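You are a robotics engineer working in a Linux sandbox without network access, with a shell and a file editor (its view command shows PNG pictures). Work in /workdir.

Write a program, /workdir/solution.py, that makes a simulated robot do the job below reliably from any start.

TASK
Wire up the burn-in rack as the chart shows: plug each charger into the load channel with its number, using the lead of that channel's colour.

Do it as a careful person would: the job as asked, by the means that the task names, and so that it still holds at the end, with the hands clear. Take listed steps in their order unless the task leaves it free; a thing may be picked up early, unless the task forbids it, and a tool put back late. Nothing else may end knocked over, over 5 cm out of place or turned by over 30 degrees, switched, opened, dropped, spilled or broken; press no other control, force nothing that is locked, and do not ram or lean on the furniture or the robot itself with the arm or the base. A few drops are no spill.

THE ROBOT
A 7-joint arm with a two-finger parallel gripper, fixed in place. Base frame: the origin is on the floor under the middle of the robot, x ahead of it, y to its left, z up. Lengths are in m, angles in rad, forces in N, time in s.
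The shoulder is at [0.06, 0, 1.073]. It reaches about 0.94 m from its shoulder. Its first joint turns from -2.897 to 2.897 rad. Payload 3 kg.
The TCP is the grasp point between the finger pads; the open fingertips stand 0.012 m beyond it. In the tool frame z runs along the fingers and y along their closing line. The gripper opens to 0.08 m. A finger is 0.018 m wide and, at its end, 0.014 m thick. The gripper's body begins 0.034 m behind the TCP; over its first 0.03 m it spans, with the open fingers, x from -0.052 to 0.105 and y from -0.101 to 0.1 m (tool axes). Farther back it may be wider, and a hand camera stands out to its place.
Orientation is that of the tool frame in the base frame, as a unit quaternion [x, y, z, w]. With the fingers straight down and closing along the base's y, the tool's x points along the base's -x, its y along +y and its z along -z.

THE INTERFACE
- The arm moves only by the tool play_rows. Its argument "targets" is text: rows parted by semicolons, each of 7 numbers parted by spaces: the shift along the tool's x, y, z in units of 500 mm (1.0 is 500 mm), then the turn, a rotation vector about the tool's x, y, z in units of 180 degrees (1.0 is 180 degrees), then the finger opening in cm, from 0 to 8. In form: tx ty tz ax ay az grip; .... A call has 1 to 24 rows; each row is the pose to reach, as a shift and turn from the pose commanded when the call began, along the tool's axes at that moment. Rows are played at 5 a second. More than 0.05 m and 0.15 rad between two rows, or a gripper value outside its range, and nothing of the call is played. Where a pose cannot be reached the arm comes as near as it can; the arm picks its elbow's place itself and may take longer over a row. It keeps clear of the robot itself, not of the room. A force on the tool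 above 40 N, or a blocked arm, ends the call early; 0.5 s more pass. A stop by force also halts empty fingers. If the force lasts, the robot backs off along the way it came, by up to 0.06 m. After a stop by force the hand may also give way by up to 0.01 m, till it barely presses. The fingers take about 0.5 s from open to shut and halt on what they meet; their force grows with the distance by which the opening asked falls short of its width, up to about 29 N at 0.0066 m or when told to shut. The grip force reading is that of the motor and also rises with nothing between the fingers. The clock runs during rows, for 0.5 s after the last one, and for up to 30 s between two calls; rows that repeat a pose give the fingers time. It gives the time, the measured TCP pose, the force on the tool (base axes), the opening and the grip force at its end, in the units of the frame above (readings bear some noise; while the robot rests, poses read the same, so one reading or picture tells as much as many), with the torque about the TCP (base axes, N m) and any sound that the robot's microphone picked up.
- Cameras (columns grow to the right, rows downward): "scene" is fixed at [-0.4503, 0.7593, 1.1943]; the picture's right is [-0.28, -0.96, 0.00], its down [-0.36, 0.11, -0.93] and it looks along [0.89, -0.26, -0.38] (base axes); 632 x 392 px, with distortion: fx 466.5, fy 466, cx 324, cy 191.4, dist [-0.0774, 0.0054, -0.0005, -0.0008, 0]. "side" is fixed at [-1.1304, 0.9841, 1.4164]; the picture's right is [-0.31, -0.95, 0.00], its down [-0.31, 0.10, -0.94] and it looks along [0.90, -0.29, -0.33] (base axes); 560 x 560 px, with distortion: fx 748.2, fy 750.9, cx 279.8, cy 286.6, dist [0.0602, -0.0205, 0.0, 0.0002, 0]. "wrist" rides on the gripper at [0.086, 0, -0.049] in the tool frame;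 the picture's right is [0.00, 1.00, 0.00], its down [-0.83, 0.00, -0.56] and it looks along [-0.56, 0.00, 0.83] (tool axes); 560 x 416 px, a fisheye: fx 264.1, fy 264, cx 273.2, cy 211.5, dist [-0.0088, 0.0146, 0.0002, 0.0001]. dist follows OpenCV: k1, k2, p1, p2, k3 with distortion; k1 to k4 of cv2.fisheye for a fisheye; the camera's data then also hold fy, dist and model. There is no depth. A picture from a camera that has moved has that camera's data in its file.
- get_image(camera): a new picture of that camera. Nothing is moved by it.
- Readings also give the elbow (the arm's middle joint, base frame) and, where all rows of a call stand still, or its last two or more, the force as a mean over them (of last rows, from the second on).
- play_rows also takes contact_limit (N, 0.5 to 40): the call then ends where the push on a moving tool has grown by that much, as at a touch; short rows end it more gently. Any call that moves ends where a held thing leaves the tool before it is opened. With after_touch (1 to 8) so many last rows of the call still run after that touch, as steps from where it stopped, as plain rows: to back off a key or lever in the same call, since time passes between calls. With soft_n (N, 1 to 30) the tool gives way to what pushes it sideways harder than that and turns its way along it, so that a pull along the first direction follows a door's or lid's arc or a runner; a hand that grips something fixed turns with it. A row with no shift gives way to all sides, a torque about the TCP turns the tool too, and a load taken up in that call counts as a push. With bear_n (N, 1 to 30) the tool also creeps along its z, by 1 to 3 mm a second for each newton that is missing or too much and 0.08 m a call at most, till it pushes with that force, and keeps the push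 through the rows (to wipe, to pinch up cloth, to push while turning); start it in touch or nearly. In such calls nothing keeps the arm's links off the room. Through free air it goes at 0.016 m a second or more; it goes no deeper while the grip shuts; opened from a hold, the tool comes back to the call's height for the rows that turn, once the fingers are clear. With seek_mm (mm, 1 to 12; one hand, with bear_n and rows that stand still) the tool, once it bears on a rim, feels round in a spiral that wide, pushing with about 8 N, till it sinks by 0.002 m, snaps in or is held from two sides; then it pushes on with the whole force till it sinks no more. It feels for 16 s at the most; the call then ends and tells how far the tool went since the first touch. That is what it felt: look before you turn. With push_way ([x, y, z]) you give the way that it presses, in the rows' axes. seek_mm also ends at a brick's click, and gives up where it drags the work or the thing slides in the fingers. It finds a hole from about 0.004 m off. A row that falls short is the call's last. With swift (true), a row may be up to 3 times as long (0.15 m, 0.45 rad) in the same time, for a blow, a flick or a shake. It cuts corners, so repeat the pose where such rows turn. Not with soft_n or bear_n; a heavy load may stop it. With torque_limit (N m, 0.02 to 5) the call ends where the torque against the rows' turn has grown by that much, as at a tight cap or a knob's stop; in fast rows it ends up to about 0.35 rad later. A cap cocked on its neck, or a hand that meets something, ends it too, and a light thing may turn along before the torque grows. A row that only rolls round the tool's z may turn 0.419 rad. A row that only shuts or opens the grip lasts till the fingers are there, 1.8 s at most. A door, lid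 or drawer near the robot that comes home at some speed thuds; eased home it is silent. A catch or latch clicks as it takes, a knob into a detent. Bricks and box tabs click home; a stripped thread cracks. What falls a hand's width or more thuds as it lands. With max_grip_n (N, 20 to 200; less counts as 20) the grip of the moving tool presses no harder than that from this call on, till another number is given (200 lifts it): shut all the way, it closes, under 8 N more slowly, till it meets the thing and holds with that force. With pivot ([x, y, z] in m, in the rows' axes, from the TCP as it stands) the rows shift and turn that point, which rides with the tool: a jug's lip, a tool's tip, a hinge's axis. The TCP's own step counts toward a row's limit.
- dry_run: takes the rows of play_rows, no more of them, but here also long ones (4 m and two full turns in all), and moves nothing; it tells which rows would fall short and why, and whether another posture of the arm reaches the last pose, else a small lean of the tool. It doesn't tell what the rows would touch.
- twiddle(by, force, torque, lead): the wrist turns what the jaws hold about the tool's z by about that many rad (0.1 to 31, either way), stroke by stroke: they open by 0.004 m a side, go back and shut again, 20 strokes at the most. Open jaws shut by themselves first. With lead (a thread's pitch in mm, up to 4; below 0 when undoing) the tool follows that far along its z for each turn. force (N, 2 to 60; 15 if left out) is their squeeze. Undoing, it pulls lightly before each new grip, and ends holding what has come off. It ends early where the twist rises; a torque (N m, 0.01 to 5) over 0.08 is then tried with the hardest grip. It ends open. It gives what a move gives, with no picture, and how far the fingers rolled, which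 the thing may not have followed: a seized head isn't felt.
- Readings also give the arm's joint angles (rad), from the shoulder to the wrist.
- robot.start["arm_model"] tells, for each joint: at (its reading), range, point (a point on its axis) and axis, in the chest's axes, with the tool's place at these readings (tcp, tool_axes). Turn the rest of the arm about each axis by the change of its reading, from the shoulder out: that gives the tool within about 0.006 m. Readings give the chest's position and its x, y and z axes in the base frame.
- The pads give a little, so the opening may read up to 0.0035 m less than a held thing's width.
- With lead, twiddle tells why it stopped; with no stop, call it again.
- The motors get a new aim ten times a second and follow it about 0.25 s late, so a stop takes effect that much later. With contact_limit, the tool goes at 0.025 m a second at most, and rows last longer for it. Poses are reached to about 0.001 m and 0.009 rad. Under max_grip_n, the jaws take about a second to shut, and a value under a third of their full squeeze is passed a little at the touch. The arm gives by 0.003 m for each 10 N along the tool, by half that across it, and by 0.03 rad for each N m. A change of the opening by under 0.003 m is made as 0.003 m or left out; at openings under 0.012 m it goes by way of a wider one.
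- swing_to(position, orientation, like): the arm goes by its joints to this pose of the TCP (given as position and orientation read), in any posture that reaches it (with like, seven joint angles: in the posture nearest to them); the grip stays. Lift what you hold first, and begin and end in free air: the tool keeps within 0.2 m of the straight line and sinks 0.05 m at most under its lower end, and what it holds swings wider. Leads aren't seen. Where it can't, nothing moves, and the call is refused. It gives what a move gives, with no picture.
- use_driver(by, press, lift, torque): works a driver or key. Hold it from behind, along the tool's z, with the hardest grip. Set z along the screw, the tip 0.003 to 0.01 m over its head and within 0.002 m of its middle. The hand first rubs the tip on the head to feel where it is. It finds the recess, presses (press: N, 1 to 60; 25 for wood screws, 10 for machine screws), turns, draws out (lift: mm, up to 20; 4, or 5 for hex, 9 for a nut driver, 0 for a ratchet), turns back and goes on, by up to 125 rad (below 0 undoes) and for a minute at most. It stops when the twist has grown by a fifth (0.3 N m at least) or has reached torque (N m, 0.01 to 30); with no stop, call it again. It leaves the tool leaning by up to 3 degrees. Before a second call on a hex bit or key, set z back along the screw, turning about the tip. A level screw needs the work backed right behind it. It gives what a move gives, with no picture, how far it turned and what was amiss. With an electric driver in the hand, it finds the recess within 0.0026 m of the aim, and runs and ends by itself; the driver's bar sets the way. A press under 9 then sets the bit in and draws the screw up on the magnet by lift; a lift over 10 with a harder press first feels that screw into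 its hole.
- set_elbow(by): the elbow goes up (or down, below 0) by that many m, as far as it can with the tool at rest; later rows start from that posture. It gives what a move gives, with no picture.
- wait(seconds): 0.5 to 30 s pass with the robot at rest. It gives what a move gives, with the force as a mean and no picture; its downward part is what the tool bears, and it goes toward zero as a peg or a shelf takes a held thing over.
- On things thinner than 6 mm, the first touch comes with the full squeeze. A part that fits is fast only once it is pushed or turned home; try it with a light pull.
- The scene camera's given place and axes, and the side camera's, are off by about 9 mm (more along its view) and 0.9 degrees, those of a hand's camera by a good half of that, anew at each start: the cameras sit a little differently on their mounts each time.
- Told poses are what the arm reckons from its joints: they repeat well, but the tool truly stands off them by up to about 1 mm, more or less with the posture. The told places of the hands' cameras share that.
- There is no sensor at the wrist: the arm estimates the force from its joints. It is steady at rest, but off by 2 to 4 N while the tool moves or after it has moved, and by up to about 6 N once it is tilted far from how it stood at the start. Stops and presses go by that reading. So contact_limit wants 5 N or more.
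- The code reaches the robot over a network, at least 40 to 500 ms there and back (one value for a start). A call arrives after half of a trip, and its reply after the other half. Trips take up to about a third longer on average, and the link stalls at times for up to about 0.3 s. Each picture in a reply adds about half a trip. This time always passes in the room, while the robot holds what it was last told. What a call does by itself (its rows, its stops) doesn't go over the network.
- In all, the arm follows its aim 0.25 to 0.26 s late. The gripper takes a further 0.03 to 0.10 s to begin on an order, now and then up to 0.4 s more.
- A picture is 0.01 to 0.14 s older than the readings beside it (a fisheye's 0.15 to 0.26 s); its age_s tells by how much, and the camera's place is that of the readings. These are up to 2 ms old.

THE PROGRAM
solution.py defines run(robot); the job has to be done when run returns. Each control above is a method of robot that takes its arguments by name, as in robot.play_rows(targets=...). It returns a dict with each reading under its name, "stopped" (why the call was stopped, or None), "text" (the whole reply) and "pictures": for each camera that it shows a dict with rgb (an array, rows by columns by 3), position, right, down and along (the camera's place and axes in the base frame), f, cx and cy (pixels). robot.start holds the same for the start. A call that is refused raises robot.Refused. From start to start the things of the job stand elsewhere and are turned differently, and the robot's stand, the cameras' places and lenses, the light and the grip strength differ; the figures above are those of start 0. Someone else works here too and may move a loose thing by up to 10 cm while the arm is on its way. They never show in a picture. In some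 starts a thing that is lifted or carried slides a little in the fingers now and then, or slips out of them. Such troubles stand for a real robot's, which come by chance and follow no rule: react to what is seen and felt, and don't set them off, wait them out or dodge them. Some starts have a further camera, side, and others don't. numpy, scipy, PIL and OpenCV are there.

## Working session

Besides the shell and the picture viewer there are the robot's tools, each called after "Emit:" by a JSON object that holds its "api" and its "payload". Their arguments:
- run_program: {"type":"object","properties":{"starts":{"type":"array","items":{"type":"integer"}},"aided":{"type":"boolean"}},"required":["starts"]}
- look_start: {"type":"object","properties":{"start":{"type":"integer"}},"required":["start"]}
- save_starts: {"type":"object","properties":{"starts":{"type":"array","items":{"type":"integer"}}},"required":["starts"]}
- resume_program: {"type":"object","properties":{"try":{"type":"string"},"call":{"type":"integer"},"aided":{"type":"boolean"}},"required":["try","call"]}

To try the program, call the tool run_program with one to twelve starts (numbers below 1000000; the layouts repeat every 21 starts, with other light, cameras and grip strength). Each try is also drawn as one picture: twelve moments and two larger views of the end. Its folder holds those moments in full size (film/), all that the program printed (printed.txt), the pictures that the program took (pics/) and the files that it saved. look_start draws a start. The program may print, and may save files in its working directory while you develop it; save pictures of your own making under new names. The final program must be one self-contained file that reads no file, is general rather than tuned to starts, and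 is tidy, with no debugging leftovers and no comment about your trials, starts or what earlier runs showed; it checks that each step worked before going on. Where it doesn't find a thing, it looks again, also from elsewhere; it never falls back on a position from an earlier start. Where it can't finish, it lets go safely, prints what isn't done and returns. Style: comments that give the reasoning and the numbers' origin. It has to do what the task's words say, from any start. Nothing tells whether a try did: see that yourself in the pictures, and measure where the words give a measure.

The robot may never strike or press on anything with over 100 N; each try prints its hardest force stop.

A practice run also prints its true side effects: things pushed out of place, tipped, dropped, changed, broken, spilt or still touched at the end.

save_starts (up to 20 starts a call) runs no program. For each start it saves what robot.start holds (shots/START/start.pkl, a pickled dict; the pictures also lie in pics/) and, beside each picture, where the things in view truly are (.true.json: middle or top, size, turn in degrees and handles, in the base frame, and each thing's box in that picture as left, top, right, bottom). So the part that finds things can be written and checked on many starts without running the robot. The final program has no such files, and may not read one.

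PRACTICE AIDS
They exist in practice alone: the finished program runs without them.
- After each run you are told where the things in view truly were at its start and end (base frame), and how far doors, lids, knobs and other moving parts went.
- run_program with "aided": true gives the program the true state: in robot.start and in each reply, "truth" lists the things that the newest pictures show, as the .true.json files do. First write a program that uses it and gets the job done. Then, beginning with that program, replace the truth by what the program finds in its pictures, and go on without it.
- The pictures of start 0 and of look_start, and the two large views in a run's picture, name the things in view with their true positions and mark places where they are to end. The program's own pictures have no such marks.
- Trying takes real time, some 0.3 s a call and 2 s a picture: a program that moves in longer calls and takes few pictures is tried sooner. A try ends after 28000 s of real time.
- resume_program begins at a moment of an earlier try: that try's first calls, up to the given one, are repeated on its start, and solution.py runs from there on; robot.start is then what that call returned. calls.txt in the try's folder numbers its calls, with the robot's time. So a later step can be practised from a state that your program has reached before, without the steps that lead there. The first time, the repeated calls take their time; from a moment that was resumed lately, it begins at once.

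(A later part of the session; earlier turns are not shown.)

```bash
cd /workdir && ls src && wc -l src/* && cat build.sh && cat src/a_head.py src/b_view.py
```

```text
a_head.py
b_view.py
c_leads.py
d_arm.py
e_survey.py
f_grip.py
g_push.py
h_job.py
x_probe.py
x_survey.py
z_dev.py
   81 src/a_head.py
  270 src/b_view.py
  262 src/c_leads.py
  143 src/d_arm.py
   48 src/e_survey.py
   71 src/f_grip.py
   82 src/g_push.py
  450 src/h_job.py
   13 src/x_probe.py
   11 src/x_survey.py
   86 src/z_dev.py
 1517 total
#!/bin/sh
cd /workdir; if [ "$1" = final ]; then cat src/[a-w]_*.py > solution.py; else cat src/[a-w]_*.py src/z_dev.py $1 > solution.py; fi; python3 -m py_compile solution.py && wc -l solution.py
"""Wire the burn-in rack: for each channel, its lead's flat plug goes into the charger and its barrel
plug into the load bank.

Planning is done in the bank's frame: the origin is on the table under the middle of the bank's front
face, u runs to the right (channel 1 to 8), n into the rack and h up. A heading is measured from n,
anticlockwise. Lengths are in m, angles in rad.
"""
import contextlib
import itertools
import re

import cv2
import numpy as np
from scipy.optimize import least_squares
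from scipy.spatial.transform import Rotation

UP = np.array([0.0, 0.0, 1.0])
AHEAD = np.array([0.0, 1.0, 0.0])

# The chart's colours, channel 1 first, and how they look to the cameras.
COLOURS = ("red", "yellow", "green", "blue", "orange", "white", "purple", "black")
LABEL_RGB = np.array([(175, 45, 45), (215, 180, 35), (50, 140, 65), (45, 80, 185),
                      (215, 105, 35), (215, 215, 210), (115, 60, 165), (45, 47, 52)], float)
BANK_RGB = np.array((55.0, 80.0, 115.0))

# The rack's dimensions, triangulated from hand-camera pictures. The table's height and the chargers'
# place behind the bank only start the search: the survey measures both.
TABLE_Z = 0.74
PITCH = 0.062
CHANNEL_U = (np.arange(8) - 3.5) * PITCH
BANK_HALF, BANK_DEPTH, BANK_TOP = 0.252, 0.07, 0.06
LABEL_HALF, LABEL_N, STRIP_H = 0.0223, (0.0026, 0.0326), (0.046, 0.055)
SOCKET_H, SOCKET_RADIUS = 0.031, 0.0025
PORT_N, PORT_H, PORT_HALF = 0.1057, 0.1112, (0.0067, 0.0027)
# The bank and the chargers as boxes (low and high corner), with room for the play between the two.
FIXTURES = np.array([[(-BANK_HALF, 0, 0), (BANK_HALF, BANK_DEPTH, BANK_TOP)], [(-0.3, 0.085, 0), (0.3, 0.35, 0.13)]])


class Trouble(Exception):
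    """A step didn't work; the caller lets go and looks again."""


def wrap(angle):
    return (angle + np.pi) % (2 * np.pi) - np.pi


def level(heading):
    """The level unit vector with this heading."""
    return np.array([-np.sin(heading), np.cos(heading), 0.0])


def tool_axes(heading, tilt=0.0):
    """The tool's axes (columns) for a plug with this heading. The camera is then over the cord, and a
    positive tilt points the fingers forward, which brings the wrist nearer to the shoulder."""
    ahead = level(heading)
    down = np.array([-ahead, np.cross(UP, ahead), -UP]).T
    return down @ Rotation.from_rotvec([0, -tilt, 0]).as_matrix()


class Frame:
    """A level frame whose second axis has the given yaw in the parent frame."""

    def __init__(self, x, y, z, yaw):
        self.origin, self.yaw = np.array([x, y, z], float), yaw
        s, c = np.sin(yaw), np.cos(yaw)
        self.axes = np.array([[s, c, 0], [-c, s, 0], [0, 0, 1]])

    def out(self, points):
        return np.asarray(points) @ self.axes.T + self.origin

    def into(self, points):
        return (np.asarray(points) - self.origin) @ self.axes


BASE = Frame(0, 0, 0, np.pi / 2)


def box_corners(low, high):
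    return np.array(list(itertools.product(*zip(low, high))), float)


# ---------------------------------------------------------------- pictures

class View:
    """One picture, with its camera placed in a chosen frame."""

    # The hand camera's told place and axes (rows: right, down, along) in the tool frame.
    MOUNT_AT = np.array([0.086, 0.0, -0.049])
    MOUNT_AXES = np.array([[0, 1, 0], [-0.8269, 0, -0.5623], [-0.5623, 0, 0.8269]])

    def __init__(self, picture, opening=None, mount=np.zeros(6)):
        """opening is the fingers', for a picture of the hand camera."""
        self.picture, self.opening = picture, opening
        self.rgb = picture["rgb"]
        self.told_axes = np.array([picture["right"], picture["down"], picture["along"]], float)
        self.told_at = np.array(picture["position"], float)
        self.place(BASE, mount)
        self.clear = self.clear_pixels()

    def place(self, frame, mount):
        """Put the camera into a frame; mount is its true shift and turn from the told pose."""
        self.at = frame.into(self.told_at + mount[:3] @ self.told_axes)
        self.axes = Rotation.from_rotvec(mount[3:]).as_matrix().T @ self.told_axes @ frame.axes
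        return self

    def project(self, points):
        """Pixels of points; those that the lens doesn't cover land far outside the picture."""
        p, k = self.picture, self.picture["dist"]
        x, y, z = np.moveaxis((np.asarray(points) - self.at) @ self.axes.T, -1, 0)
        if p["model"] == "fisheye":
            r = np.maximum(np.hypot(x, y), 1e-9)
            t = np.arctan2(r, z)
            t2 = t * t
            scale = np.where(t < 1.5, t * (1 + t2 * (k[0] + t2 * (k[1] + t2 * (k[2] + t2 * k[3])))), 9) / r
        else:
            z = np.maximum(z, 1e-3)
            r2 = (x * x + y * y) / z ** 2
            scale = np.where(r2 < 1.2, 1 + r2 * (k[0] + r2 * k[1]), 9) / z
        return np.stack([p["cx"] + p["f"] * scale * x, p["cy"] + p["fy"] * scale * y], -1)

    def tool_pose(self):
        """The TCP and the tool's axes in the base frame. The camera's told pose has finer digits than
        the plain readings."""
        axes = Rotation.from_matrix(self.told_axes.T @ self.MOUNT_AXES).as_matrix()
        return self.told_at - axes @ self.MOUNT_AT, axes

    def clear_pixels(self):
        """Where the picture shows the room, not the hand or the fisheye's black corners."""
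        clear = np.ones(self.rgb.shape[:2], np.uint8)
        if self.opening is None:
            return clear
        p = self.picture
        rows, cols = np.indices(clear.shape)
        clear[np.hypot(cols - p["cx"], rows - p["cy"]) > 1.04 * p["f"]] = 0
        tcp, axes = self.tool_pose()
        y = self.opening / 2
        parts = [box_corners((-0.011, y - 0.001, -0.016), (0.010, y + 0.016, 0.0135)),
                 np.r_[box_corners((-0.011, y, -0.016), (0.011, y + 0.017, -0.008)),
                       box_corners((-0.012, y + 0.006, -0.036), (0.016, y + 0.034, -0.030))]]
        for part, side in itertools.product(parts, (1, -1)):
            outline = self.project(tcp + part * (1, side, 1) @ axes.T).astype(np.int32)
            cv2.fillConvexPoly(clear, cv2.convexHull(outline), 0)
        palm = np.array([(0.032, y, -0.032) for y in np.linspace(-0.11, 0.11, 15)])
        edge = self.project(tcp + palm @ axes.T)
        cv2.fillPoly(clear, [np.r_[edge, [(2000, 2000), (-2000, 2000)]].astype(np.int32)], 0)
        return clear

    def sample(self, points, image=None):
        """The picture's colours at a two-dimensional array of points, and which of them are in view."""
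        q = self.project(points).astype(np.float32)
        return (cv2.remap(self.rgb if image is None else image, q, None, cv2.INTER_LINEAR),
                cv2.remap(self.clear, q, None, cv2.INTER_NEAREST) > 0)


def plane(us, ns, hs):
    """A grid of points; one of the three coordinates is a single number."""
    return np.squeeze(np.stack(np.meshgrid(us, ns, hs), -1))


def chroma(rgb):
    """Two colour ratios and the brightness, as logarithms: shade then changes the last alone."""
    r, g, b = np.moveaxis(np.log(np.asarray(rgb, np.float32) + 12), -1, 0)
    return np.stack([r - g, b - (r + g) / 2, (r + g + b) / 3], -1)


def likeness(features, rgb):
    """0 to 1; the widths cover the cameras' colour casts and exposures."""
    return np.exp(-0.5 * (((features - chroma(rgb)) / np.float32([0.25, 0.3, 0.55])) ** 2).sum(-1))


# ---------------------------------------------------------------- finding the rack

def spot_bank(view):
    """Search a picture for the row of eight labels on navy. Gives a score (up to 8) and a rough frame."""
    cell = 0.005
    ticks = np.arange(-1.1, 1.1, cell)
    rgb, seen = view.place(BASE, np.zeros(6)).sample(plane(ticks, ticks, TABLE_Z + BANK_TOP))
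    features = chroma(rgb)
    labels = [cv2.blur(likeness(features, c) * seen, (4, 4)) for c in LABEL_RGB]
    navy = cv2.blur(likeness(features, BANK_RGB) * seen, (2, 2))
    yaws = np.radians(np.arange(0, 360, 1.5))
    right, ahead = np.c_[np.sin(yaws), -np.cos(yaws)], np.c_[np.cos(yaws), np.sin(yaws)]
    best = (0.0, None)
    for k in (0, 1, 2, 4, 6):  # the colours that stand out from a grey room seed the search
        seeds = np.argwhere(labels[k] > 0.35)[:, ::-1]
        if not len(seeds):
            continue
        seeds = seeds[::len(seeds) // 1500 + 1]

        def at(image, u, n):
            q = np.clip(np.rint(seeds[:, None] + (u * right + n * ahead) / cell).astype(int), 0, len(ticks) - 1)
            return image[q[..., 1], q[..., 0]]

        score = sum(at(labels[c], u, 0) * (0.4 + 0.3 * at(navy, u + PITCH / 2, 0.01) + 0.3 * at(navy, u, 0.032))
                    for c, u in enumerate(CHANNEL_U - CHANNEL_U[k]))
        i, j = np.unravel_index(score.argmax(), score.shape)
        if score[i, j] > best[0]:
            x, y = ticks[seeds[i]] - CHANNEL_U[k] * right[j] - np.mean(LABEL_N) * ahead[j]
            best = (score[i, j], Frame(x, y, TABLE_Z, wrap(yaws[j])))
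    return best


def rack_outlines():
    """Short pieces (two ends each) of the edges of the labels, strips, sockets and ports; with each,
    from how far it can be measured, and whether it is on a charger."""
    def quad(corners, count):
        corners = np.array(corners)
        return [(a + (b - a) * t, a + (b - a) * (t + 0.01)) for a, b in zip(corners, np.roll(corners, 1, 0))
                for t in np.linspace(0.2, 0.8, count)]

    ring = ((-1, 0), (1, 0), (1, 1), (-1, 1))
    pieces, ranges, on_charger = [], [], []
    for u in CHANNEL_U:
        label = quad([(u + s * LABEL_HALF, LABEL_N[i], BANK_TOP) for s, i in ring], 4)
        strip = quad([(u + s * LABEL_HALF, 0, STRIP_H[i]) for s, i in ring], 4)
        socket = [[(u + SOCKET_RADIUS * np.cos(b), 0, SOCKET_H + SOCKET_RADIUS * np.sin(b)) for b in (a, a + 0.01)]
                  for a in np.arange(8) * np.pi / 4]
        port = quad([(u + s * PORT_HALF[0], 0, PORT_H + (2 * i - 1) * PORT_HALF[1]) for s, i in ring], 3)
        for group, limit in ((label, 0.3), (strip, 0.25), (socket, 0.16), (port, 0.3)):
            pieces += group
            ranges += [limit] * len(group)
            on_charger += [group is port] * len(group)
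    return np.array(pieces), np.array(ranges), np.array(on_charger)


def find_edges(view, pieces, reach):
    """The strongest edge within reach (px) across each piece: found or not, its pixel and its normal."""
    start, end = np.moveaxis(view.project(pieces), 1, 0)
    normal = (end - start)[:, ::-1] * (-1, 1)
    normal /= np.linalg.norm(normal, axis=1)[:, None] + 1e-12
    steps = np.arange(-reach - 0.5, reach + 0.51, 0.25)
    line = (start[:, None] + normal[:, None] * steps[:, None]).astype(np.float32)
    profile = cv2.remap(cv2.GaussianBlur(view.rgb.astype(np.float32), (0, 0), 0.6), line, None, cv2.INTER_LINEAR)
    slope = np.linalg.norm(profile[:, 4:] - profile[:, :-4], axis=-1)
    peak = slope.argmax(1)
    found = (peak > 0) & (peak < slope.shape[1] - 1) & (slope.max(1) > 6)
    found &= cv2.remap(view.clear, line, None, cv2.INTER_NEAREST).all(1)
    weight = np.clip(slope - 0.7 * slope.max(1)[:, None], 0, None)
    offset = weight @ steps[2:-2] / (weight.sum(1) + 1e-9)
    return found, start + normal * offset[:, None], normal


def patch_scores(match, seen, size, surround):
    """By how much a box of this size (cells) stands out from its surround, all over a match map."""
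    outer = tuple(s + 2 * surround for s in size)
    inside, around = cv2.blur(match, size), cv2.blur(match, outer)
    share = np.prod(size) / np.prod(outer)
    return (inside - around) / (1 - share) * (cv2.blur(seen.astype(np.float32), outer) > 0.97)


class Rack:
    """The hand camera's true mount, the frame of the bank as it was surveyed, and within that frame the
    chargers and the bank as it stands now. Views at several headings and tilts tell the mount's error
    from the rack's place."""

    # One sigma of each unknown, and 0 for one that is held: the mount as the robot's data give it, the rest loose.
    SURVEYING = np.r_[[0.004] * 3, [0.007] * 3, 0.05, 0.05, 0.01, 0.2, 0.02, 0.01, 0.005, 0.02, np.zeros(4)]
    FOLLOWING = np.r_[np.zeros(14), 0.02, 0.02, 0, 0.05]

    def __init__(self, rough):
        self.start = np.r_[np.zeros(6), rough.origin, rough.yaw, 0, PORT_N, 0, np.pi / 2, 0, 0, 0, np.pi / 2]
        self.adopt(self.start)

    def adopt(self, values):
        self.values, self.mount = values, values[:6]
        self.frame, self.chargers, self.bank = (Frame(*part) for part in values[6:].reshape(3, 4))

    def placed(self, points, on_charger):
        return np.where(on_charger, self.chargers.out(points).T, self.bank.out(points).T).T

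    def solve(self, views, sightings, noise, spread):
        """sightings, per view: model points, on a charger or not, their pixels, the measured directions."""
        free, values = spread > 0, self.values.copy()

        def misses(unknowns):
            values[free] = unknowns
            self.adopt(values)
            out = [(unknowns - self.start[free]) / spread[free] * noise]
            for view, (points, on_charger, pixels, normals) in zip(views, sightings):
                shown = view.place(self.frame, self.mount).project(self.placed(points, on_charger))
                out.append(((shown - pixels) * normals).sum(1))
            return np.concatenate(out)

        fit = least_squares(misses, values[free], loss="cauchy", f_scale=noise, x_scale=spread[free])
        return np.median(abs(misses(fit.x)))

    def port_scores(self, view, us):
        """A grid on the chargers' faces, in steps of 0.5 mm, and how like a port's middle each point is."""
        grid = self.chargers.out(plane(us, 0, PORT_H + np.arange(-20, 21) * 0.0005).swapaxes(0, 1))
        image, seen = view.sample(grid)
        return grid, patch_scores(-chroma(image)[..., 2], seen, (27, 11), 4)

    def find_row(self, views):
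        """The chargers stand up to half a pitch to one side of the bank, so one port alone can't tell
        which it is: slide all eight along together."""
        us, shifts = np.arange(-0.35, 0.35, 0.0005), np.arange(-0.06, 0.06, 0.001)
        scores = np.max([self.port_scores(view, us)[1].max(0) for view in views], 0)
        values = self.values.copy()
        values[10] += shifts[np.interp(CHANNEL_U + shifts[:, None], us, scores).sum(1).argmax()]
        self.adopt(values)

    def middles(self, view, ports):
        """Sightings of the middles of the labels (and ports), searched for within 2 cm of the model."""
        view.place(self.frame, self.mount)
        points, on_charger, pixels = [], [], []
        for u, rgb in zip(CHANNEL_U, LABEL_RGB):
            label = np.array([u, np.mean(LABEL_N), BANK_TOP])
            grid = self.bank.out(label + plane(np.arange(-45, 46), np.arange(-38, 39), 0) * 0.001)
            image, seen = view.sample(grid)
            searches = [(label, False, 0.2, grid, patch_scores(likeness(chroma(image), rgb), seen, (45, 31), 3))]
            if ports:
                searches.append(((u, 0, PORT_H), True, 0.4, *self.port_scores(view, u + np.arange(-50, 51) * 0.0005)))
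            for middle, is_port, least, grid, scores in searches:
                if scores.max() > least:
                    points.append(middle)
                    on_charger.append(is_port)
                    pixels.append(view.project(grid.reshape(-1, 3)[scores.argmax()]))
        twice = np.repeat(np.arange(len(points)), 2)
        return (np.reshape(points, (-1, 3))[twice], np.array(on_charger, bool)[twice],
                np.reshape(pixels, (-1, 2))[twice], np.tile(np.eye(2), (len(points), 1)))

    def fit_edges(self, views, spread):
        """Gives the median miss (px), and for each edge that was found whether it is on a charger."""
        pieces, ranges, on_charger = rack_outlines()
        for reach in (3, 2, 1.5, 1.5):
            placed, sightings = self.placed(pieces, on_charger), []
            for view in views:
                found, pixels, normals = find_edges(view, placed, reach)
                found &= np.linalg.norm(placed[:, 0] - view.at, axis=1) < ranges
                sightings.append((pieces[found, 0], on_charger[found], pixels[found], normals[found]))
            miss = self.solve(views, sightings, 0.5, spread)
        return miss, np.concatenate([sighting[1] for sighting in sightings])

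    def fit(self, views):
        """Middles first, then edges. True if the model sits on the pictures."""
        self.solve(views, [self.middles(view, False) for view in views], 2.0, self.SURVEYING)
        self.find_row(views)
        for _ in range(2):
            self.solve(views, [self.middles(view, True) for view in views], 2.0, self.SURVEYING)
        miss, on_charger = self.fit_edges(views, self.SURVEYING)
        return miss < 0.35 and on_charger.sum() > 100

    def follow(self, views):
        """The bank stands loose on the table, and a long push slides it by some millimetres."""
        before = self.values
        self.solve(views, [self.middles(view, False) for view in views], 2.0, self.FOLLOWING)
        miss, edges = self.fit_edges(views, self.FOLLOWING)
        if miss > 0.45 or len(edges) < 60:
            self.adopt(before)
```

```bash
cd /workdir && cat src/c_leads.py
```

```text
# ---------------------------------------------------------------- finding the leads

FLAT, BARREL = 0, 1
KINDS = ("flat", "barrel")
WHITE, BLACK, BARE, UNSEEN = 5, 7, 8, 9
CORD, LUMP = 1, 2
# A plug's body is 28 mm long, with 10 mm of metal in front and a 10 mm sleeve behind.
BODY_HALF, METAL, SLEEVE = 0.014, 0.010, 0.010
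WIDTH, HEIGHT = (0.016, 0.011), (0.009, 0.011)
# The six hues as multiples of the table's colour beside them, which takes out cast and exposure.
HUES = {0: (1.47, 0.50, 0.44), 1: (1.86, 1.44, 0.34), 2: (0.52, 1.08, 0.63),
        3: (0.49, 0.73, 1.37), 4: (1.85, 0.94, 0.41), 6: (1.02, 0.62, 1.24)}


def disc(size):
    return cv2.getStructuringElement(cv2.MORPH_ELLIPSE, (size, size))


class Plug:
    """A plug's pose: the middle of its body, its heading, its pitch (tip up is positive) and its roll."""

    def __init__(self, channel, kind, at, heading, pitch=0.0, roll=0.0):
        self.channel, self.kind, self.at = channel, kind, np.array(at, float)
        self.heading, self.pitch, self.roll, self.misfit = heading, pitch, roll, 0.0

    @property
    def axes(self):
        """Rows, before the roll: along, to the left, up."""
        ahead = level(self.heading)
        along = ahead * np.cos(self.pitch) + UP * np.sin(self.pitch)
        left = np.array([-ahead[1], ahead[0], 0])
        return np.array([along, left, UP * np.cos(self.pitch) - ahead * np.sin(self.pitch)])

    @property
    def section(self):
        """The corners of the body's cross-section (left, up), less their rounding."""
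        s, c = np.sin(self.roll), np.cos(self.roll)
        half = np.array([WIDTH[self.kind], HEIGHT[self.kind]]) / 2 - 0.0004
        return box_corners(-half, half) @ [[c, s], [-s, c]]

    def parts(self):
        """Corner points of the body, of the sleeve with a stub of cord, and of the metal."""
        w, t = WIDTH[self.kind] / 2, HEIGHT[self.kind] / 2
        section = self.section + np.sign(self.section) * (0.0004, 0)
        # The lower edges lie in shade; a white plug's sides are as dull as the table nearly to the top.
        section[:, 1] = np.maximum(section[:, 1], t - 0.004 if self.channel == WHITE else 0.001 - t)
        body = np.array([(along, *corner) for along in (-BODY_HALF, BODY_HALF) for corner in section])
        sleeve = np.r_[box_corners((-BODY_HALF, -0.003, -0.002), (-BODY_HALF, 0.003, 0.002)),
                       box_corners((-0.034, -0.0018, -0.001), (-0.034, 0.0018, 0.001))]
        metal = box_corners((BODY_HALF, 0.001 - w, -t), (BODY_HALF + METAL, w - 0.001, 0.003))
        return [self.at + part @ self.axes for part in (body, sleeve, metal)]


class Sheet:
    """A picture redrawn on the table's plane in 1 mm cells, each with the lead whose colour it has."""

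    CELL, H = 0.001, 0.005
    # The part of the plane that is looked at: the table's front and both sides of the bank.
    LOW, HIGH = np.array([-0.5, -0.27]), np.array([0.5, 0.16])

    def __init__(self, view, middle, reach):
        self.eye = view.at
        self.low = np.clip(middle[:2] - reach, self.LOW, self.HIGH - 0.1)
        high = np.clip(middle[:2] + reach, self.LOW + 0.1, self.HIGH)
        grid = plane(np.arange(self.low[0], high[0], self.CELL), np.arange(self.low[1], high[1], self.CELL), self.H)
        self.grid = grid[..., :2].astype(np.float32)
        rgb, seen = view.sample(grid)
        for box in FIXTURES:
            box = box_corners(*box + np.array([[-0.004], [0.004]]) * (1, 1, 0))
            box[:, 2] = np.minimum(box[:, 2], self.eye[2] - 0.02)
            hidden = cv2.convexHull(self.cells(self.cast(box)).astype(np.int32))
            seen &= cv2.fillConvexPoly(np.ones(seen.shape, np.uint8), hidden, 0) > 0
        self.label, self.share = self.classify(*self.over_table(rgb, seen))
        # The shadow at the foot of a fixture is as dark as the black lead.
        for low, high in FIXTURES:
            foot = ((grid > low - 0.016) & (grid < high + 0.016)).all(-1) & (self.label == BLACK)
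            self.label[foot], self.share[foot] = UNSEEN, 0
        self.owners = np.where((self.share > 0.5) | (self.label == UNSEEN), self.label, BARE).astype(np.uint8)

    def over_table(self, rgb, seen):
        """Each cell's colour as a multiple of the bare table's around it, and which cells are table."""
        def spread(image, cells):
            small = cv2.resize(image, None, fx=0.25, fy=0.25, interpolation=cv2.INTER_AREA)
            return cv2.resize(cv2.GaussianBlur(small, (0, 0), cells / 4), seen.shape[::-1])

        rgb = cv2.GaussianBlur(rgb.astype(np.float32), (0, 0), 0.6) + 1
        table = np.median(rgb[seen][::7], 0) if seen.any() else np.float32(100)
        for limit, cells in ((0.45, 36), (0.3, 16)):
            odd = np.uint8(abs(np.log(rgb / table)).max(-1) > limit)
            weight = np.float32(seen & (cv2.dilate(odd * seen, disc(11)) == 0)) + np.float32(1e-4)
            table = spread(rgb * weight[..., None], cells) / spread(weight, cells)[..., None]
        # Toward the table's rim, an odd patch wider than two plugs side by side is the floor or the tray.
        rim = (self.grid[..., 1] < -0.19) | (abs(self.grid[..., 0]) > 0.38)
        floor = cv2.morphologyEx(odd | ~seen, cv2.MORPH_OPEN, np.ones((41, 41), np.uint8))
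        return rgb / table, seen & ~(rim & (floor > 0))

    @staticmethod
    def classify(ratio, seen):
        """For each cell the likeliest lead, and how much of the cell that lead fills (0 to 1)."""
        light = ratio.mean(-1)
        tint = (ratio - light[..., None]) / (light[..., None] + 0.1)
        hues = np.float32(list(HUES.values()))
        hues = (hues - hues.mean(1)[:, None]) / (hues.mean(1)[:, None] + 0.1)
        size = np.linalg.norm(hues, axis=1)
        along = tint @ (hues / size[:, None]).T
        best = along.argmax(-1)
        label = np.uint8(list(HUES))[best]
        share = np.clip((along.max(-1) / size[best] - 0.45) / 0.4 + 0.5, 0, 1)
        # White is 1.8 times as bright as the table. Black is 0.25 to 0.55 times as bright, and its gloss
        # is a little redder than the table; shadows keep the table's tint and mostly stay above 0.6.
        dark = light - 2 * np.clip(ratio[..., 0] - ratio[..., 1], 0, 0.05)
        for grey, fill in ((WHITE, (light - 1.3) / 0.4 + 0.5), (BLACK, (0.56 - dark) / 0.2 + 0.5)):
            wins = (share < 0.5) & (fill > share)
            label[wins], share[wins] = grey, np.minimum(fill, 1)[wins]
        label[share <= 0], label[~seen] = BARE, UNSEEN
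        return label, share.astype(np.float32)

    def cast(self, points):
        """Where points appear on the sheet."""
        span = points - self.eye
        return (self.eye + span * ((self.H - self.eye[2]) / span[..., 2])[..., None])[..., :2]

    def cells(self, points):
        return (np.asarray(points)[..., :2] - self.low) / self.CELL

    def lookup(self, image, points, outside):
        q = self.cells(points).astype(np.float32).reshape(1, -1, 2)
        return cv2.remap(image, q, None, cv2.INTER_NEAREST, borderValue=outside).reshape(np.shape(points)[:-1])

    def evidence(self, channel):
        """How much of each cell is this lead's, and whether that is known: another lead may hide it.
        Dark cells count as known, since most of them are shadows."""
        return self.share * (self.label == channel), np.isin(self.owners, (channel, BARE, BLACK))

    def outside(self, plug, grid):
        """The distance of cells from the plug's outline (negative inside), and from its metal's."""
        gaps = []
        for part in plug.parts():
            hull = cv2.convexHull(self.cast(part).astype(np.float32))[:, 0]
            normals = (np.roll(hull, -1, 0) - hull)[:, ::-1] * np.float32([1, -1])
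            normals /= np.linalg.norm(normals, axis=1)[:, None] + 1e-12
            gaps.append((grid @ normals.T - (hull * normals).sum(1)).max(-1))
        return np.minimum(gaps[0], gaps[1]), gaps[2]

    def candidates(self, channel, kinds):
        """Rough poses of either plug on each patch of the colour that is thicker than a cord."""
        share, known = self.evidence(channel)
        vote = cv2.blur((2 * share - 1) * known, (2, 2)).astype(np.float32)
        vote = cv2.copyMakeBorder(vote, 80, 80, 80, 80, cv2.BORDER_CONSTANT, value=0)
        _, _, stats, middles = cv2.connectedComponentsWithStats(np.uint8(cv2.blur(share, (9, 9)) > 0.75))
        offsets = plane(np.arange(-20, 21), np.arange(-20, 21), 0)[..., :2] * 2 * self.CELL
        found = []
        for i in np.argsort(-stats[1:, 4])[:4] + 1:
            if not 12 < stats[i, 4] < 2000:
                continue
            col, row = np.rint(middles[i]).astype(int)
            window = vote[row + 16:row + 145:2, col + 16:col + 145:2]
            for kind in kinds:
                middle, scores = np.r_[self.grid[row, col], HEIGHT[kind] / 2], []
                headings = np.arange(30) * 2 * np.pi / 30
                for heading in headings:
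                    gap = self.outside(Plug(channel, kind, middle, heading), middle[:2] + offsets)[0]
                    template = np.interp(gap, (-0.001, 0.001, 0.003, 0.004), (1, -0.5, -0.5, 0))
                    scores.append(cv2.matchTemplate(window, np.float32(template), cv2.TM_CCORR) / abs(template).sum())
                scores = np.array(scores)
                for _ in range(2):  # a patch can be two plugs that touch
                    j, y, x = np.unravel_index(scores.argmax(), scores.shape)
                    if scores[j, y, x] > 0.4:
                        found.append(Plug(channel, kind, middle + np.array([x - 12, y - 12, 0]) * 2 * self.CELL,
                                          headings[j]))
                    scores[:, max(y - 4, 0):y + 5, max(x - 4, 0):x + 5] = -1
        return found

    def plugs(self, channel, kinds=(FLAT, BARREL)):
        """The lead's plugs that show on this sheet, by kind: the choice with the least misfit in all.
        Good fits come to 0.04 to 0.15; a plug that is left out counts as 0.3."""
        fits = [fit_plug([self], rough) for rough in self.candidates(channel, kinds)]
        choices = [[None] + [plug for plug in fits if plug.kind == kind] for kind in kinds]
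        best = min((pair for pair in itertools.product(*choices)
                    if len(pair) < 2 or None in pair or np.linalg.norm(pair[0].at - pair[1].at) > 0.011),
                   key=lambda pair: sum(plug.misfit if plug else 0.3 for plug in pair))
        return {plug.kind: plug for plug in best if plug}

    def trace(self, plug, length):
        """Points 3 mm apart along the cord behind a plug, each with its heading toward the plug. Where
        another lead lies over the cord, the trace goes straight on."""
        share = cv2.GaussianBlur(self.evidence(plug.channel)[0], (0, 0), 1.5)
        at, heading = plug.at - level(plug.heading) * (BODY_HALF + SLEEVE), plug.heading
        turns, trail, lost = np.linspace(-0.6, 0.6, 25), [], 0
        while len(trail) * 0.003 < length and lost < 3:
            rays = np.array([at - np.outer(np.arange(3, 13) * 0.001, level(heading + turn)) for turn in turns])
            heading += 0.6 * turns[(self.lookup(share, rays, 0).mean(1) - 0.15 * abs(turns)).argmax()]
            at = at - 0.003 * level(heading)
            lost = lost + 1 if self.lookup(self.owners, at, UNSEEN) in (BARE, UNSEEN) else 0
            trail.append((at, heading))
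        return trail[:len(trail) - lost]

    def cord_points(self, channel):
        """Points all along the middle of a lead, each with both headings of the lead there."""
        own = cv2.GaussianBlur(np.float32(self.owners == channel), (0, 0), 1.5)
        slope_n, slope_u = np.gradient(own)
        sine, cosine = (cv2.blur(image, (15, 15)) for image in (2 * slope_u * slope_n, slope_u ** 2 - slope_n ** 2))
        cells = np.argwhere((own > 0.6) & (own > cv2.dilate(own, disc(5)) - 0.05))[::8]
        return [(np.r_[self.grid[row, col], 0], np.arctan2(sine[row, col], cosine[row, col]) / 2 + turn)
                for row, col in cells for turn in (0, np.pi)]

    def clutter(self, plug=None):
        """What lies on each cell, apart from the given plug: nothing (0), a CORD or a LUMP."""
        owners = self.owners.copy()
        if plug:
            owners[np.minimum(*self.outside(plug, self.grid)) < 0.002] = BARE
        bodies = sum(cv2.morphologyEx(np.uint8(owners == channel), cv2.MORPH_OPEN, disc(8)) for channel in range(8))
        # Near a plug's body even thin things stand high: they are its sleeve or its metal.
        return np.uint8(owners < BARE) * (CORD + (cv2.dilate(bodies, disc(19)) > 0)).astype(np.uint8)


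def fit_plug(sheets, rough):
    """Fit the plug's outline to the sheets. Two sheets from different places also give its height and
    pitch, for it may rest on a cord. The misfit is the wrong area as a share of the outline's."""
    samples = []
    for sheet in sheets:
        share, known = sheet.evidence(rough.channel)
        col, row = np.rint(sheet.cells(rough.at)).astype(int)
        window = np.s_[max(row - 48, 0):max(row + 49, 0), max(col - 48, 0):max(col + 49, 0)]
        gap, metal_gap = sheet.outside(rough, sheet.grid[window])
        # The cord tells front from back, so the lane ahead of the plug counts too.
        reverse = Plug(rough.channel, rough.kind, rough.at, rough.heading + np.pi)
        near = (gap < 0.005) | (sheet.outside(reverse, sheet.grid[window])[0] < 0.002)
        if rough.channel in (WHITE, BLACK):  # the metal often mirrors something as bright or dark as these
            near &= (metal_gap > 0) | (gap < -0.002)
        if len(sheets) > 1:  # the cord behind the sleeve bends up or down, which isn't the plug's pitch
            near &= (sheet.grid[window] - sheet.cast(rough.at)) @ level(rough.heading)[:2] > -0.022
        near &= known[window]
        samples.append((sheet.grid[window][near], share[window][near]))
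    # Steps in u, n and heading; in height and pitch; in roll. Its cord can hold a barrel plug on edge.
    steps = np.array([0.001, 0.001, 0.04, 0.001, 0.04, 0.15])
    free = np.array([True] * 3 + [len(sheets) > 1] * 2 + [rough.kind == BARREL])

    def posed(x):
        change = np.zeros(6)
        change[free] = x * steps[free]
        plug = Plug(rough.channel, rough.kind, rough.at + (*change[:2], 0), wrap(rough.heading + change[2]),
                    change[4], change[5] + 0.3 * free[5])
        plug.at[2] = plug.section[:, 1].max() + 0.0004 + max(change[3], -0.001)
        return plug

    def fills(x):
        return [np.clip(0.5 - sheet.outside(posed(x), grid)[0] / 0.0025, 0, 1)
                for sheet, (grid, _) in zip(sheets, samples)]

    def misses(x):
        return np.concatenate([fill - share for fill, (_, share) in zip(fills(x), samples)] + [0.3 * x])

    x = least_squares(lambda y: misses(y - 10), np.full(free.sum(), 10.0), diff_step=0.005, max_nfev=12,
                      xtol=1e-3).x - 10
    plug = posed(x)
    wrong, shown = (misses(x)[:-len(x)] ** 2).sum(), sum(fill.sum() for fill in fills(x))
    whole = len(sheets) * (2 * BODY_HALF * WIDTH[plug.kind] + 0.00005) / Sheet.CELL ** 2
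    plug.misfit = (wrong + 0.7 * max(whole - shown, 0)) / max(shown, whole)
    return plug
```

```bash
cd /workdir && cat src/d_arm.py src/e_survey.py src/f_grip.py src/g_push.py
```

```text
# ---------------------------------------------------------------- the arm

# Of the arm's 0.719 m: as far as it works with ease, and as far as it may go. A push is commanded up to
# 8 mm beyond where the hand is, and that must not carry the elbow past straight.
EASY_STRETCH, FULL_STRETCH = 0.69, 0.705
# High over the table's front, where a swing has its 0.2 m of room.
OVERVIEW = (0.0, -0.15, 0.31)


class Arm:
    """Moves and pictures in the bank's frame."""

    def __init__(self, robot):
        self.robot, self.reading = robot, robot.start
        self.frame, self.mount = BASE, np.zeros(6)
        self.grip = 0.08
        self.sounds = []
        model = robot.start["arm_model"]
        self.shoulder = np.array(robot.start["chest position"]) + model["point"][0]
        self.wrist_range = model["range"][6]
        self.precise = None

    def base_pose(self):
        if self.precise is not None:
            return self.precise
        return np.array(self.reading["position"]), Rotation.from_quat(self.reading["orientation"]).as_matrix()

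    @property
    def at(self):
        return self.frame.into(self.base_pose()[0])

    @property
    def axes(self):
        return self.frame.axes.T @ self.base_pose()[1]

    @property
    def tilt(self):
        return np.arctan2(-self.axes[2, 0], -self.axes[2, 2])

    @property
    def heading(self):
        """With as many full turns as the last joint's reading shows."""
        across = self.axes[:, 1]
        near = self.azimuth(self.at) - self.reading["joint angles"][6]
        return near + wrap(np.arctan2(-across[1], -across[0]) - near)

    @property
    def width(self):
        return self.reading["grip_width"]

    @property
    def force(self):
        return np.array(self.reading.get("mean force") or self.reading["wrist_force"]) @ self.frame.axes

    def azimuth(self, at):
        """The heading from the shoulder to a point. The last joint reads about azimuth less heading."""
        u, n, _ = at - self.frame.into(self.shoulder)
        return np.arctan2(-u, n)

    def heading_range(self, at, margin=0.3):
        return self.azimuth(at) - self.wrist_range[1] + margin, self.azimuth(at) - self.wrist_range[0] - margin

    def unwound(self, at, heading):
        """The heading with the number of full turns that suits the last joint."""
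        middle = np.mean(self.heading_range(at))
        return middle + wrap(heading - middle)

    def stretch(self, at, heading, tilt):
        """How far the wrist's centre would be from the shoulder; 0.719 is the arm's whole length. That
        centre lies 0.2068 behind the TCP and 0.088 off the tool's axis (from the arm's model)."""
        axis = tool_axes(heading, tilt)[:, 2]
        span = self.frame.into(self.shoulder) - (np.asarray(at) - 0.2068 * axis)
        along = span @ axis
        return np.hypot(np.linalg.norm(span - along * axis) - 0.088, along)

    def listen(self, reply):
        """A plug snaps as it goes home and pops as it comes out."""
        self.sounds += re.findall("snap|pop", " ".join(re.findall("^heard.*", reply["text"], re.MULTILINE)))
        return reply

    def note(self, reply):
        self.reading, self.precise = self.listen(reply), None

    def play(self, poses, **options):
        """Play (place, axes, opening) rows. They are reckoned from the measured pose, so playing the
        same pose again takes out what is left of an error."""
        at, axes = self.at, self.axes
        rows = [np.r_[(p - at) @ axes / 0.5, Rotation.from_matrix(axes.T @ r).as_rotvec() / np.pi, grip * 100]
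                for p, r, grip in poses]
        self.note(self.robot.play_rows(targets=";".join(" ".join("%.5f" % v for v in row) for row in rows), **options))
        return not self.reading["stopped"]

    def move(self, *stations, step=0.04, hold=0, grip=None, **options):
        """Go through (place, heading, tilt) stations in straight lines. False if it was stopped."""
        self.grip = self.grip if grip is None else grip
        last, poses = np.r_[self.at, self.heading, self.tilt], []
        for at, heading, tilt in stations:
            goal = np.r_[at, heading, tilt]
            count = int(max(np.linalg.norm((goal - last)[:3]) / step, np.linalg.norm((goal - last)[3:]) / 0.125)) + 1
            poses += [(p[:3], tool_axes(*p[3:]), self.grip) for p in np.linspace(last, goal, count + 1)[1:]]
            last = goal
        poses += poses[-1:] * hold
        return all(self.play(poses[i:i + 24], **options) for i in range(0, len(poses), 24))

    def shift(self, by, rows=1, hold=0, grip=None, **options):
        """Move by a vector without turning."""
        self.grip = self.grip if grip is None else grip
        return self.play([(self.at + np.asarray(by) * min(i / rows, 1), self.axes, self.grip)
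                          for i in range(1, rows + hold + 1)], **options)

    def unwind(self):
        """Straight moves can wind the first and third joints against each other till they reach their
        ends, or leave the elbow past straight (0.47). A swing brings back the posture of the start."""
        joints = self.reading["joint angles"]
        if abs(joints[2]) > 0.8 or joints[3] < 0.5:
            self.move((self.at * (1, 1, 0) + UP * OVERVIEW[2], self.heading, self.tilt), (OVERVIEW, 0.0, 0.0))
            x, y, z = self.frame.out(OVERVIEW)
            like = np.array(self.robot.start["joint angles"]) * (0, 1, 0, 1, 0, 1, 0)
            like[[0, 6]] = np.arctan2(y, x), self.azimuth(OVERVIEW)
            self.note(self.robot.swing_to(position=[x, y, z], like=like.tolist(), orientation=Rotation.from_matrix(
                self.frame.axes @ tool_axes(0.0)).as_quat().tolist()))

    def look(self):
        picture = self.listen(self.robot.get_image(camera="wrist"))["pictures"]["wrist"]
        view = View(picture, self.width, self.mount).place(self.frame, self.mount)
        self.precise = view.tool_pose()
        return view

    def within_reach(self, at, heading, tilt):
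        """The station, brought toward the shoulder and into the last joint's range as far as need be."""
        at = np.array(at, float)
        inward = (self.frame.into(self.shoulder) - at) * (1, 1, 0)
        while self.stretch(at, heading, tilt) > EASY_STRETCH:
            at += 0.01 * inward / np.linalg.norm(inward)
        return at, np.clip(self.unwound(at, heading), *self.heading_range(at)), tilt

    def view_from(self, at, heading=0.0, tilt=0.0):
        """A picture from there, or from as near to there as the arm reaches. It is taken at rest, since
        the hand camera's pictures are up to 0.26 s old."""
        self.move(self.within_reach(at, heading, tilt), hold=2)
        return self.look()


# ---------------------------------------------------------------- the survey

# Place, heading and tilt of the survey's pictures. The turned ones show the camera's sideways error,
# the tilted ones its error in height; the hand stays at least 4 cm off the rack in all of them.
SURVEY = (((-0.2, -0.08, 0.18), 0.0, 0.1), ((-0.13, 0.02, 0.15), 0.0, 0.45), ((-0.08, -0.06, 0.15), 0.9, 0.0),
          ((0.0, -0.08, 0.2), 0.0, -0.3), ((0.0, -0.06, 0.08), 0.0, 0.0), ((0.08, -0.06, 0.15), -0.9, 0.0),
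          ((0.13, 0.02, 0.15), 0.0, 0.45), ((0.2, -0.08, 0.18), 0.0, 0.0))


def approach_bank(arm, rough):
    """Look down at where the bank is thought to be, till the hand camera agrees. Gives its frame or None."""
    for _ in range(3):
        arm.frame = rough
        score, found = spot_bank(arm.view_from(OVERVIEW))
        if score < 1.5:
            return None
        if np.linalg.norm(found.origin - rough.origin) < 0.05 and abs(wrap(found.yaw - rough.yaw)) < 0.2:
            return found
        rough = found
    return None


def bank_guesses(arm):
    """Rough frames of the bank: from the start's pictures, then from a sweep of the hand round the robot."""
    spots = [spot_bank(View(picture)) for picture in arm.robot.start["pictures"].values()]
    yield from (frame for score, frame in sorted(spots, key=lambda spot: -spot[0]) if score > 1.0)
    for yaw in (0.8, 0.0, -0.8, -1.6, 1.6):
        arm.frame = Frame(0, 0, TABLE_Z, yaw)
        score, frame = spot_bank(arm.view_from((0, 0.42, 0.4), 0.0, 0.35))
        if score > 1.0:
            yield frame


def survey(arm):
    """Find the rack and measure it. Afterwards the arm works in the bank's frame."""
    for guess in bank_guesses(arm):
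        rough = approach_bank(arm, guess)
        if rough is None:
            continue
        arm.frame, rack = rough, Rack(rough)
        views = [arm.view_from(*station) for station in SURVEY]
        if rack.fit(views):
            arm.frame, arm.mount = rack.frame, rack.mount
            return rack
        arm.move((OVERVIEW, 0, 0))
    raise Trouble("the rack wasn't found")


# ---------------------------------------------------------------- choosing a grip

FINGER_HALF, FINGER_THICK, FINGER_TIP = 0.009, 0.014, 0.012
CORD_THICK = 0.0036
# The last joint is planned to stay this far from its ends.
WRIST_MARGIN = 0.12
# Beyond 0.5 the hand camera would come down on the table.
TILTS = np.arange(0, 0.51, 0.1)
# The upright of the rack with the chart on it.
UPRIGHT = np.array([(-0.3, 0.15, 0), (0.3, 0.35, 0.36)])


def hand_outline(opening):
    """Points on the underside of the hand, in the tool frame: the robot's data, narrowed by touching."""
    palm = [(x, y, z) for x, z in ((-0.018, -0.035), (0.018, -0.035), (-0.03, -0.05), (0.03, -0.05))
            for y in np.linspace(-0.101, 0.101, 21)]
    bulge = [(-0.052, y, -0.04) for y in np.linspace(-0.04, 0.04, 5)]
    camera = [(x, y, z) for x, z in ((0.075, -0.045), (0.095, -0.048), (0.105, -0.058)) for y in (-0.025, 0, 0.025)]
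    fingers = [(x, side * (opening / 2 + y), z) for x in (-0.01, 0.01) for side in (-1, 1)
               for y, z in ((0, FINGER_TIP), (FINGER_THICK, FINGER_TIP), (0.017, -0.01), (0.034, -0.03))]
    return np.array(palm + bulge + camera + fingers)


def under_fingers(at, heading, inner, outer):
    """A point for each square millimetre under both fingers, from inner to outer off the middle."""
    side = np.arange(inner, outer, 0.001)
    along, across = np.meshgrid(np.linspace(-0.01, 0.01, 21), np.r_[side, -side])
    return at + along[..., None] * level(heading) + across[..., None] * level(heading + np.pi / 2)


class Grip:
    """Where the hand shuts: over a point of the table, with the fingertips at the height floor."""

    def __init__(self, over, heading, tilt, opening, floor, cost):
        tips = FINGER_TIP * np.cos(tilt) + FINGER_HALF * abs(np.sin(tilt))
        self.at = over * (1, 1, 0) - level(heading) * FINGER_TIP * np.sin(tilt) + UP * (floor + tips)
        self.heading, self.tilt, self.opening, self.floor, self.cost = heading, tilt, opening, floor, cost

    def station(self, rise=0.0):
        return self.at + UP * rise, self.heading, self.tilt


def plug_grips(sheet, plug):
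    """Grips on a plug's body for which the fingers find room. 3 mm behind the middle is best: the
    fingers then stay off the face even if the plug slides back in them."""
    clutter, width = sheet.clutter(plug), np.ptp(plug.section[:, 0]) + 0.0008
    for slide, yaw, gap in itertools.product((-0.003, 0, -0.006, 0.003), (0, -0.18, 0.18, -0.36, 0.36), (0.006, 0.0025)):
        # Jaws that are set askew turn the plug into line as they shut.
        over, heading = plug.at + slide * level(plug.heading), plug.heading + yaw
        opening = width / np.cos(yaw) + 2 * FINGER_HALF * abs(np.tan(yaw)) + 2 * gap
        below = sheet.lookup(clutter, under_fingers(over, heading, width / 2, opening / 2 + FINGER_THICK + 0.001), 0)
        if (below == LUMP).sum() > 8:
            continue
        cords = (below == CORD).sum() > 8
        floor = max(CORD_THICK + 0.0002 if cords else 0.001, plug.at[2] - HEIGHT[plug.kind] / 2)
        cost = abs(slide + 0.003) * 100 + abs(yaw) * 3 + 0.5 * (gap < 0.004) + 0.5 * cords
        for tilt in TILTS:
            yield Grip(over, heading, tilt, opening, floor, cost)


def cord_grips(sheet, channel, points, near):
    """Grips at these points of a cord, where nothing else lies under the fingers; the nearer the better."""
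    clutter, opening = sheet.clutter(), 0.012
    for over, heading in points:
        below = sheet.lookup(clutter, under_fingers(over, heading, 0.0045, opening / 2 + FINGER_THICK + 0.001), 0)
        between = sheet.lookup(sheet.owners, under_fingers(over, heading, 0, 0.002), BARE)
        if (below > 0).sum() < 12 and (between == channel).mean() > 0.5:
            for tilt in TILTS:
                yield Grip(over, heading, tilt, opening, 0.0004, 17 * np.linalg.norm((over - near)[:2]))


# ---------------------------------------------------------------- pushing a plug home

# A plug's middle is this far before the face when its tip is 4 mm off, and when it is home.
POISED, HOME = 0.028, 0.016


def standing_out(view, mouth, heading, kind):
    """How far short of home a plug shows in a picture from above: its body is the box of one colour
    that stands out from its surround. Infinite if there is no such box before the mouth."""
    cell, way = 0.0005, level(heading)
    across, along = np.meshgrid(np.arange(-26, 27) * cell, np.arange(-110, 10) * cell)
    top = mouth + UP * HEIGHT[kind] / 2
    features = chroma(view.sample(top + along[..., None] * way + across[..., None] * np.cross(way, UP))[0])
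    width = abs(across) < WIDTH[kind] / 2 - 0.001
    own = np.median(features[width & (abs(along + 0.02) < 0.009)], 0)
    # Shade dims a plug toward the face, so brightness counts for less than tint.
    match = np.exp(-0.5 * (((features - own) / (0.15, 0.15, 0.25)) ** 2).sum(-1))
    # From behind, the rear face shows too, and makes the body look longer.
    sight = top - way * (HOME + BODY_HALF) - view.at
    length = 2 * BODY_HALF + HEIGHT[kind] * max(sight @ way / -sight[2], 0)
    outs, steps = np.arange(-0.002, 0.0101, cell), []
    for front in BODY_HALF - HOME - outs:
        ends = np.sign(along - front) * (abs(along - front) < 0.003), \
            np.sign(front - length - along) * (abs(along - front + length) < 0.003)
        steps.append(-(match * width * (ends[0] + ends[1])).sum())
    middle = abs(along + 0.02) < 0.009
    contrast = match[middle & width].mean() - match[middle & (abs(across) > WIDTH[kind] / 2 + 0.002)].mean()
    return outs[np.argmax(steps)] if contrast > 0.15 else np.inf


class Push:
    """Ways to get the held plug into the port before it. Made while the plug is still clear of it."""

    # A plug takes about 14 N; the robot's estimate is off by up to 6 N, and the fingers hold over 30 N.
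    FORCE = 24
    # What the push grows by per metre of commanded travel across the tool, measured on a seated plug.
    STIFFNESS = 2900.0

    def __init__(self, arm, mouth, heading):
        self.arm, self.mouth, self.heading, self.way = arm, mouth, heading, level(heading)
        self.free, self.heard, self.start = arm.force @ self.way, len(arm.sounds), arm.at

    @property
    def home(self):
        return self.arm.sounds[self.heard:][-1:] == ["snap"]

    @property
    def bearing(self):
        return {"bear_n": self.FORCE, "push_way": list(self.way @ self.arm.axes)}

    def ease(self):
        """Take off the push but for 7 N; any pull would draw the plug out again. A stop at a touch eases
        it by itself, which the reading shows only a moment later."""
        self.arm.shift(np.zeros(3))
        excess = self.free - self.arm.force @ self.way - 7
        if excess > 0:
            self.arm.shift(-self.way * excess / self.STIFFNESS, hold=1)

    def straight(self, distance):
        """The rows go 7 mm beyond home, for the arm gives way by that much."""
        self.arm.shift(self.way * (distance + 0.007), rows=22, hold=2, contact_limit=self.FORCE)

    def seek(self, radius):
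        """Feel round for the hole. True if the metal is then at least half-way in."""
        arm = self.arm
        self.ease()
        arm.shift(-self.way * 0.003, hold=1)
        arm.shift(np.zeros(3), hold=5, seek_mm=radius, **self.bearing)
        deep = (arm.at - self.start) @ self.way > POISED - HOME - METAL / 2
        return self.home or (deep and "held from two sides" in arm.reading["text"])

    def rock(self):
        """A plug that sits askew in the fingers sticks short of home: tip it up and down under the
        push, about the mouth. The hand never leans toward the rack."""
        arm, at, tilt = self.arm, self.arm.at, self.arm.tilt
        for pitch in (0.06, -0.06, 0.13, -0.13, 0.2, 0.0):
            turn = Rotation.from_rotvec(np.cross(self.way, UP) * pitch)
            station = self.mouth + turn.apply(at - self.mouth), self.heading, tilt + pitch
            if not self.home and tilt + pitch > -0.04 and arm.stretch(*station) < FULL_STRETCH:
                arm.move(station, hold=4, **self.bearing)
```

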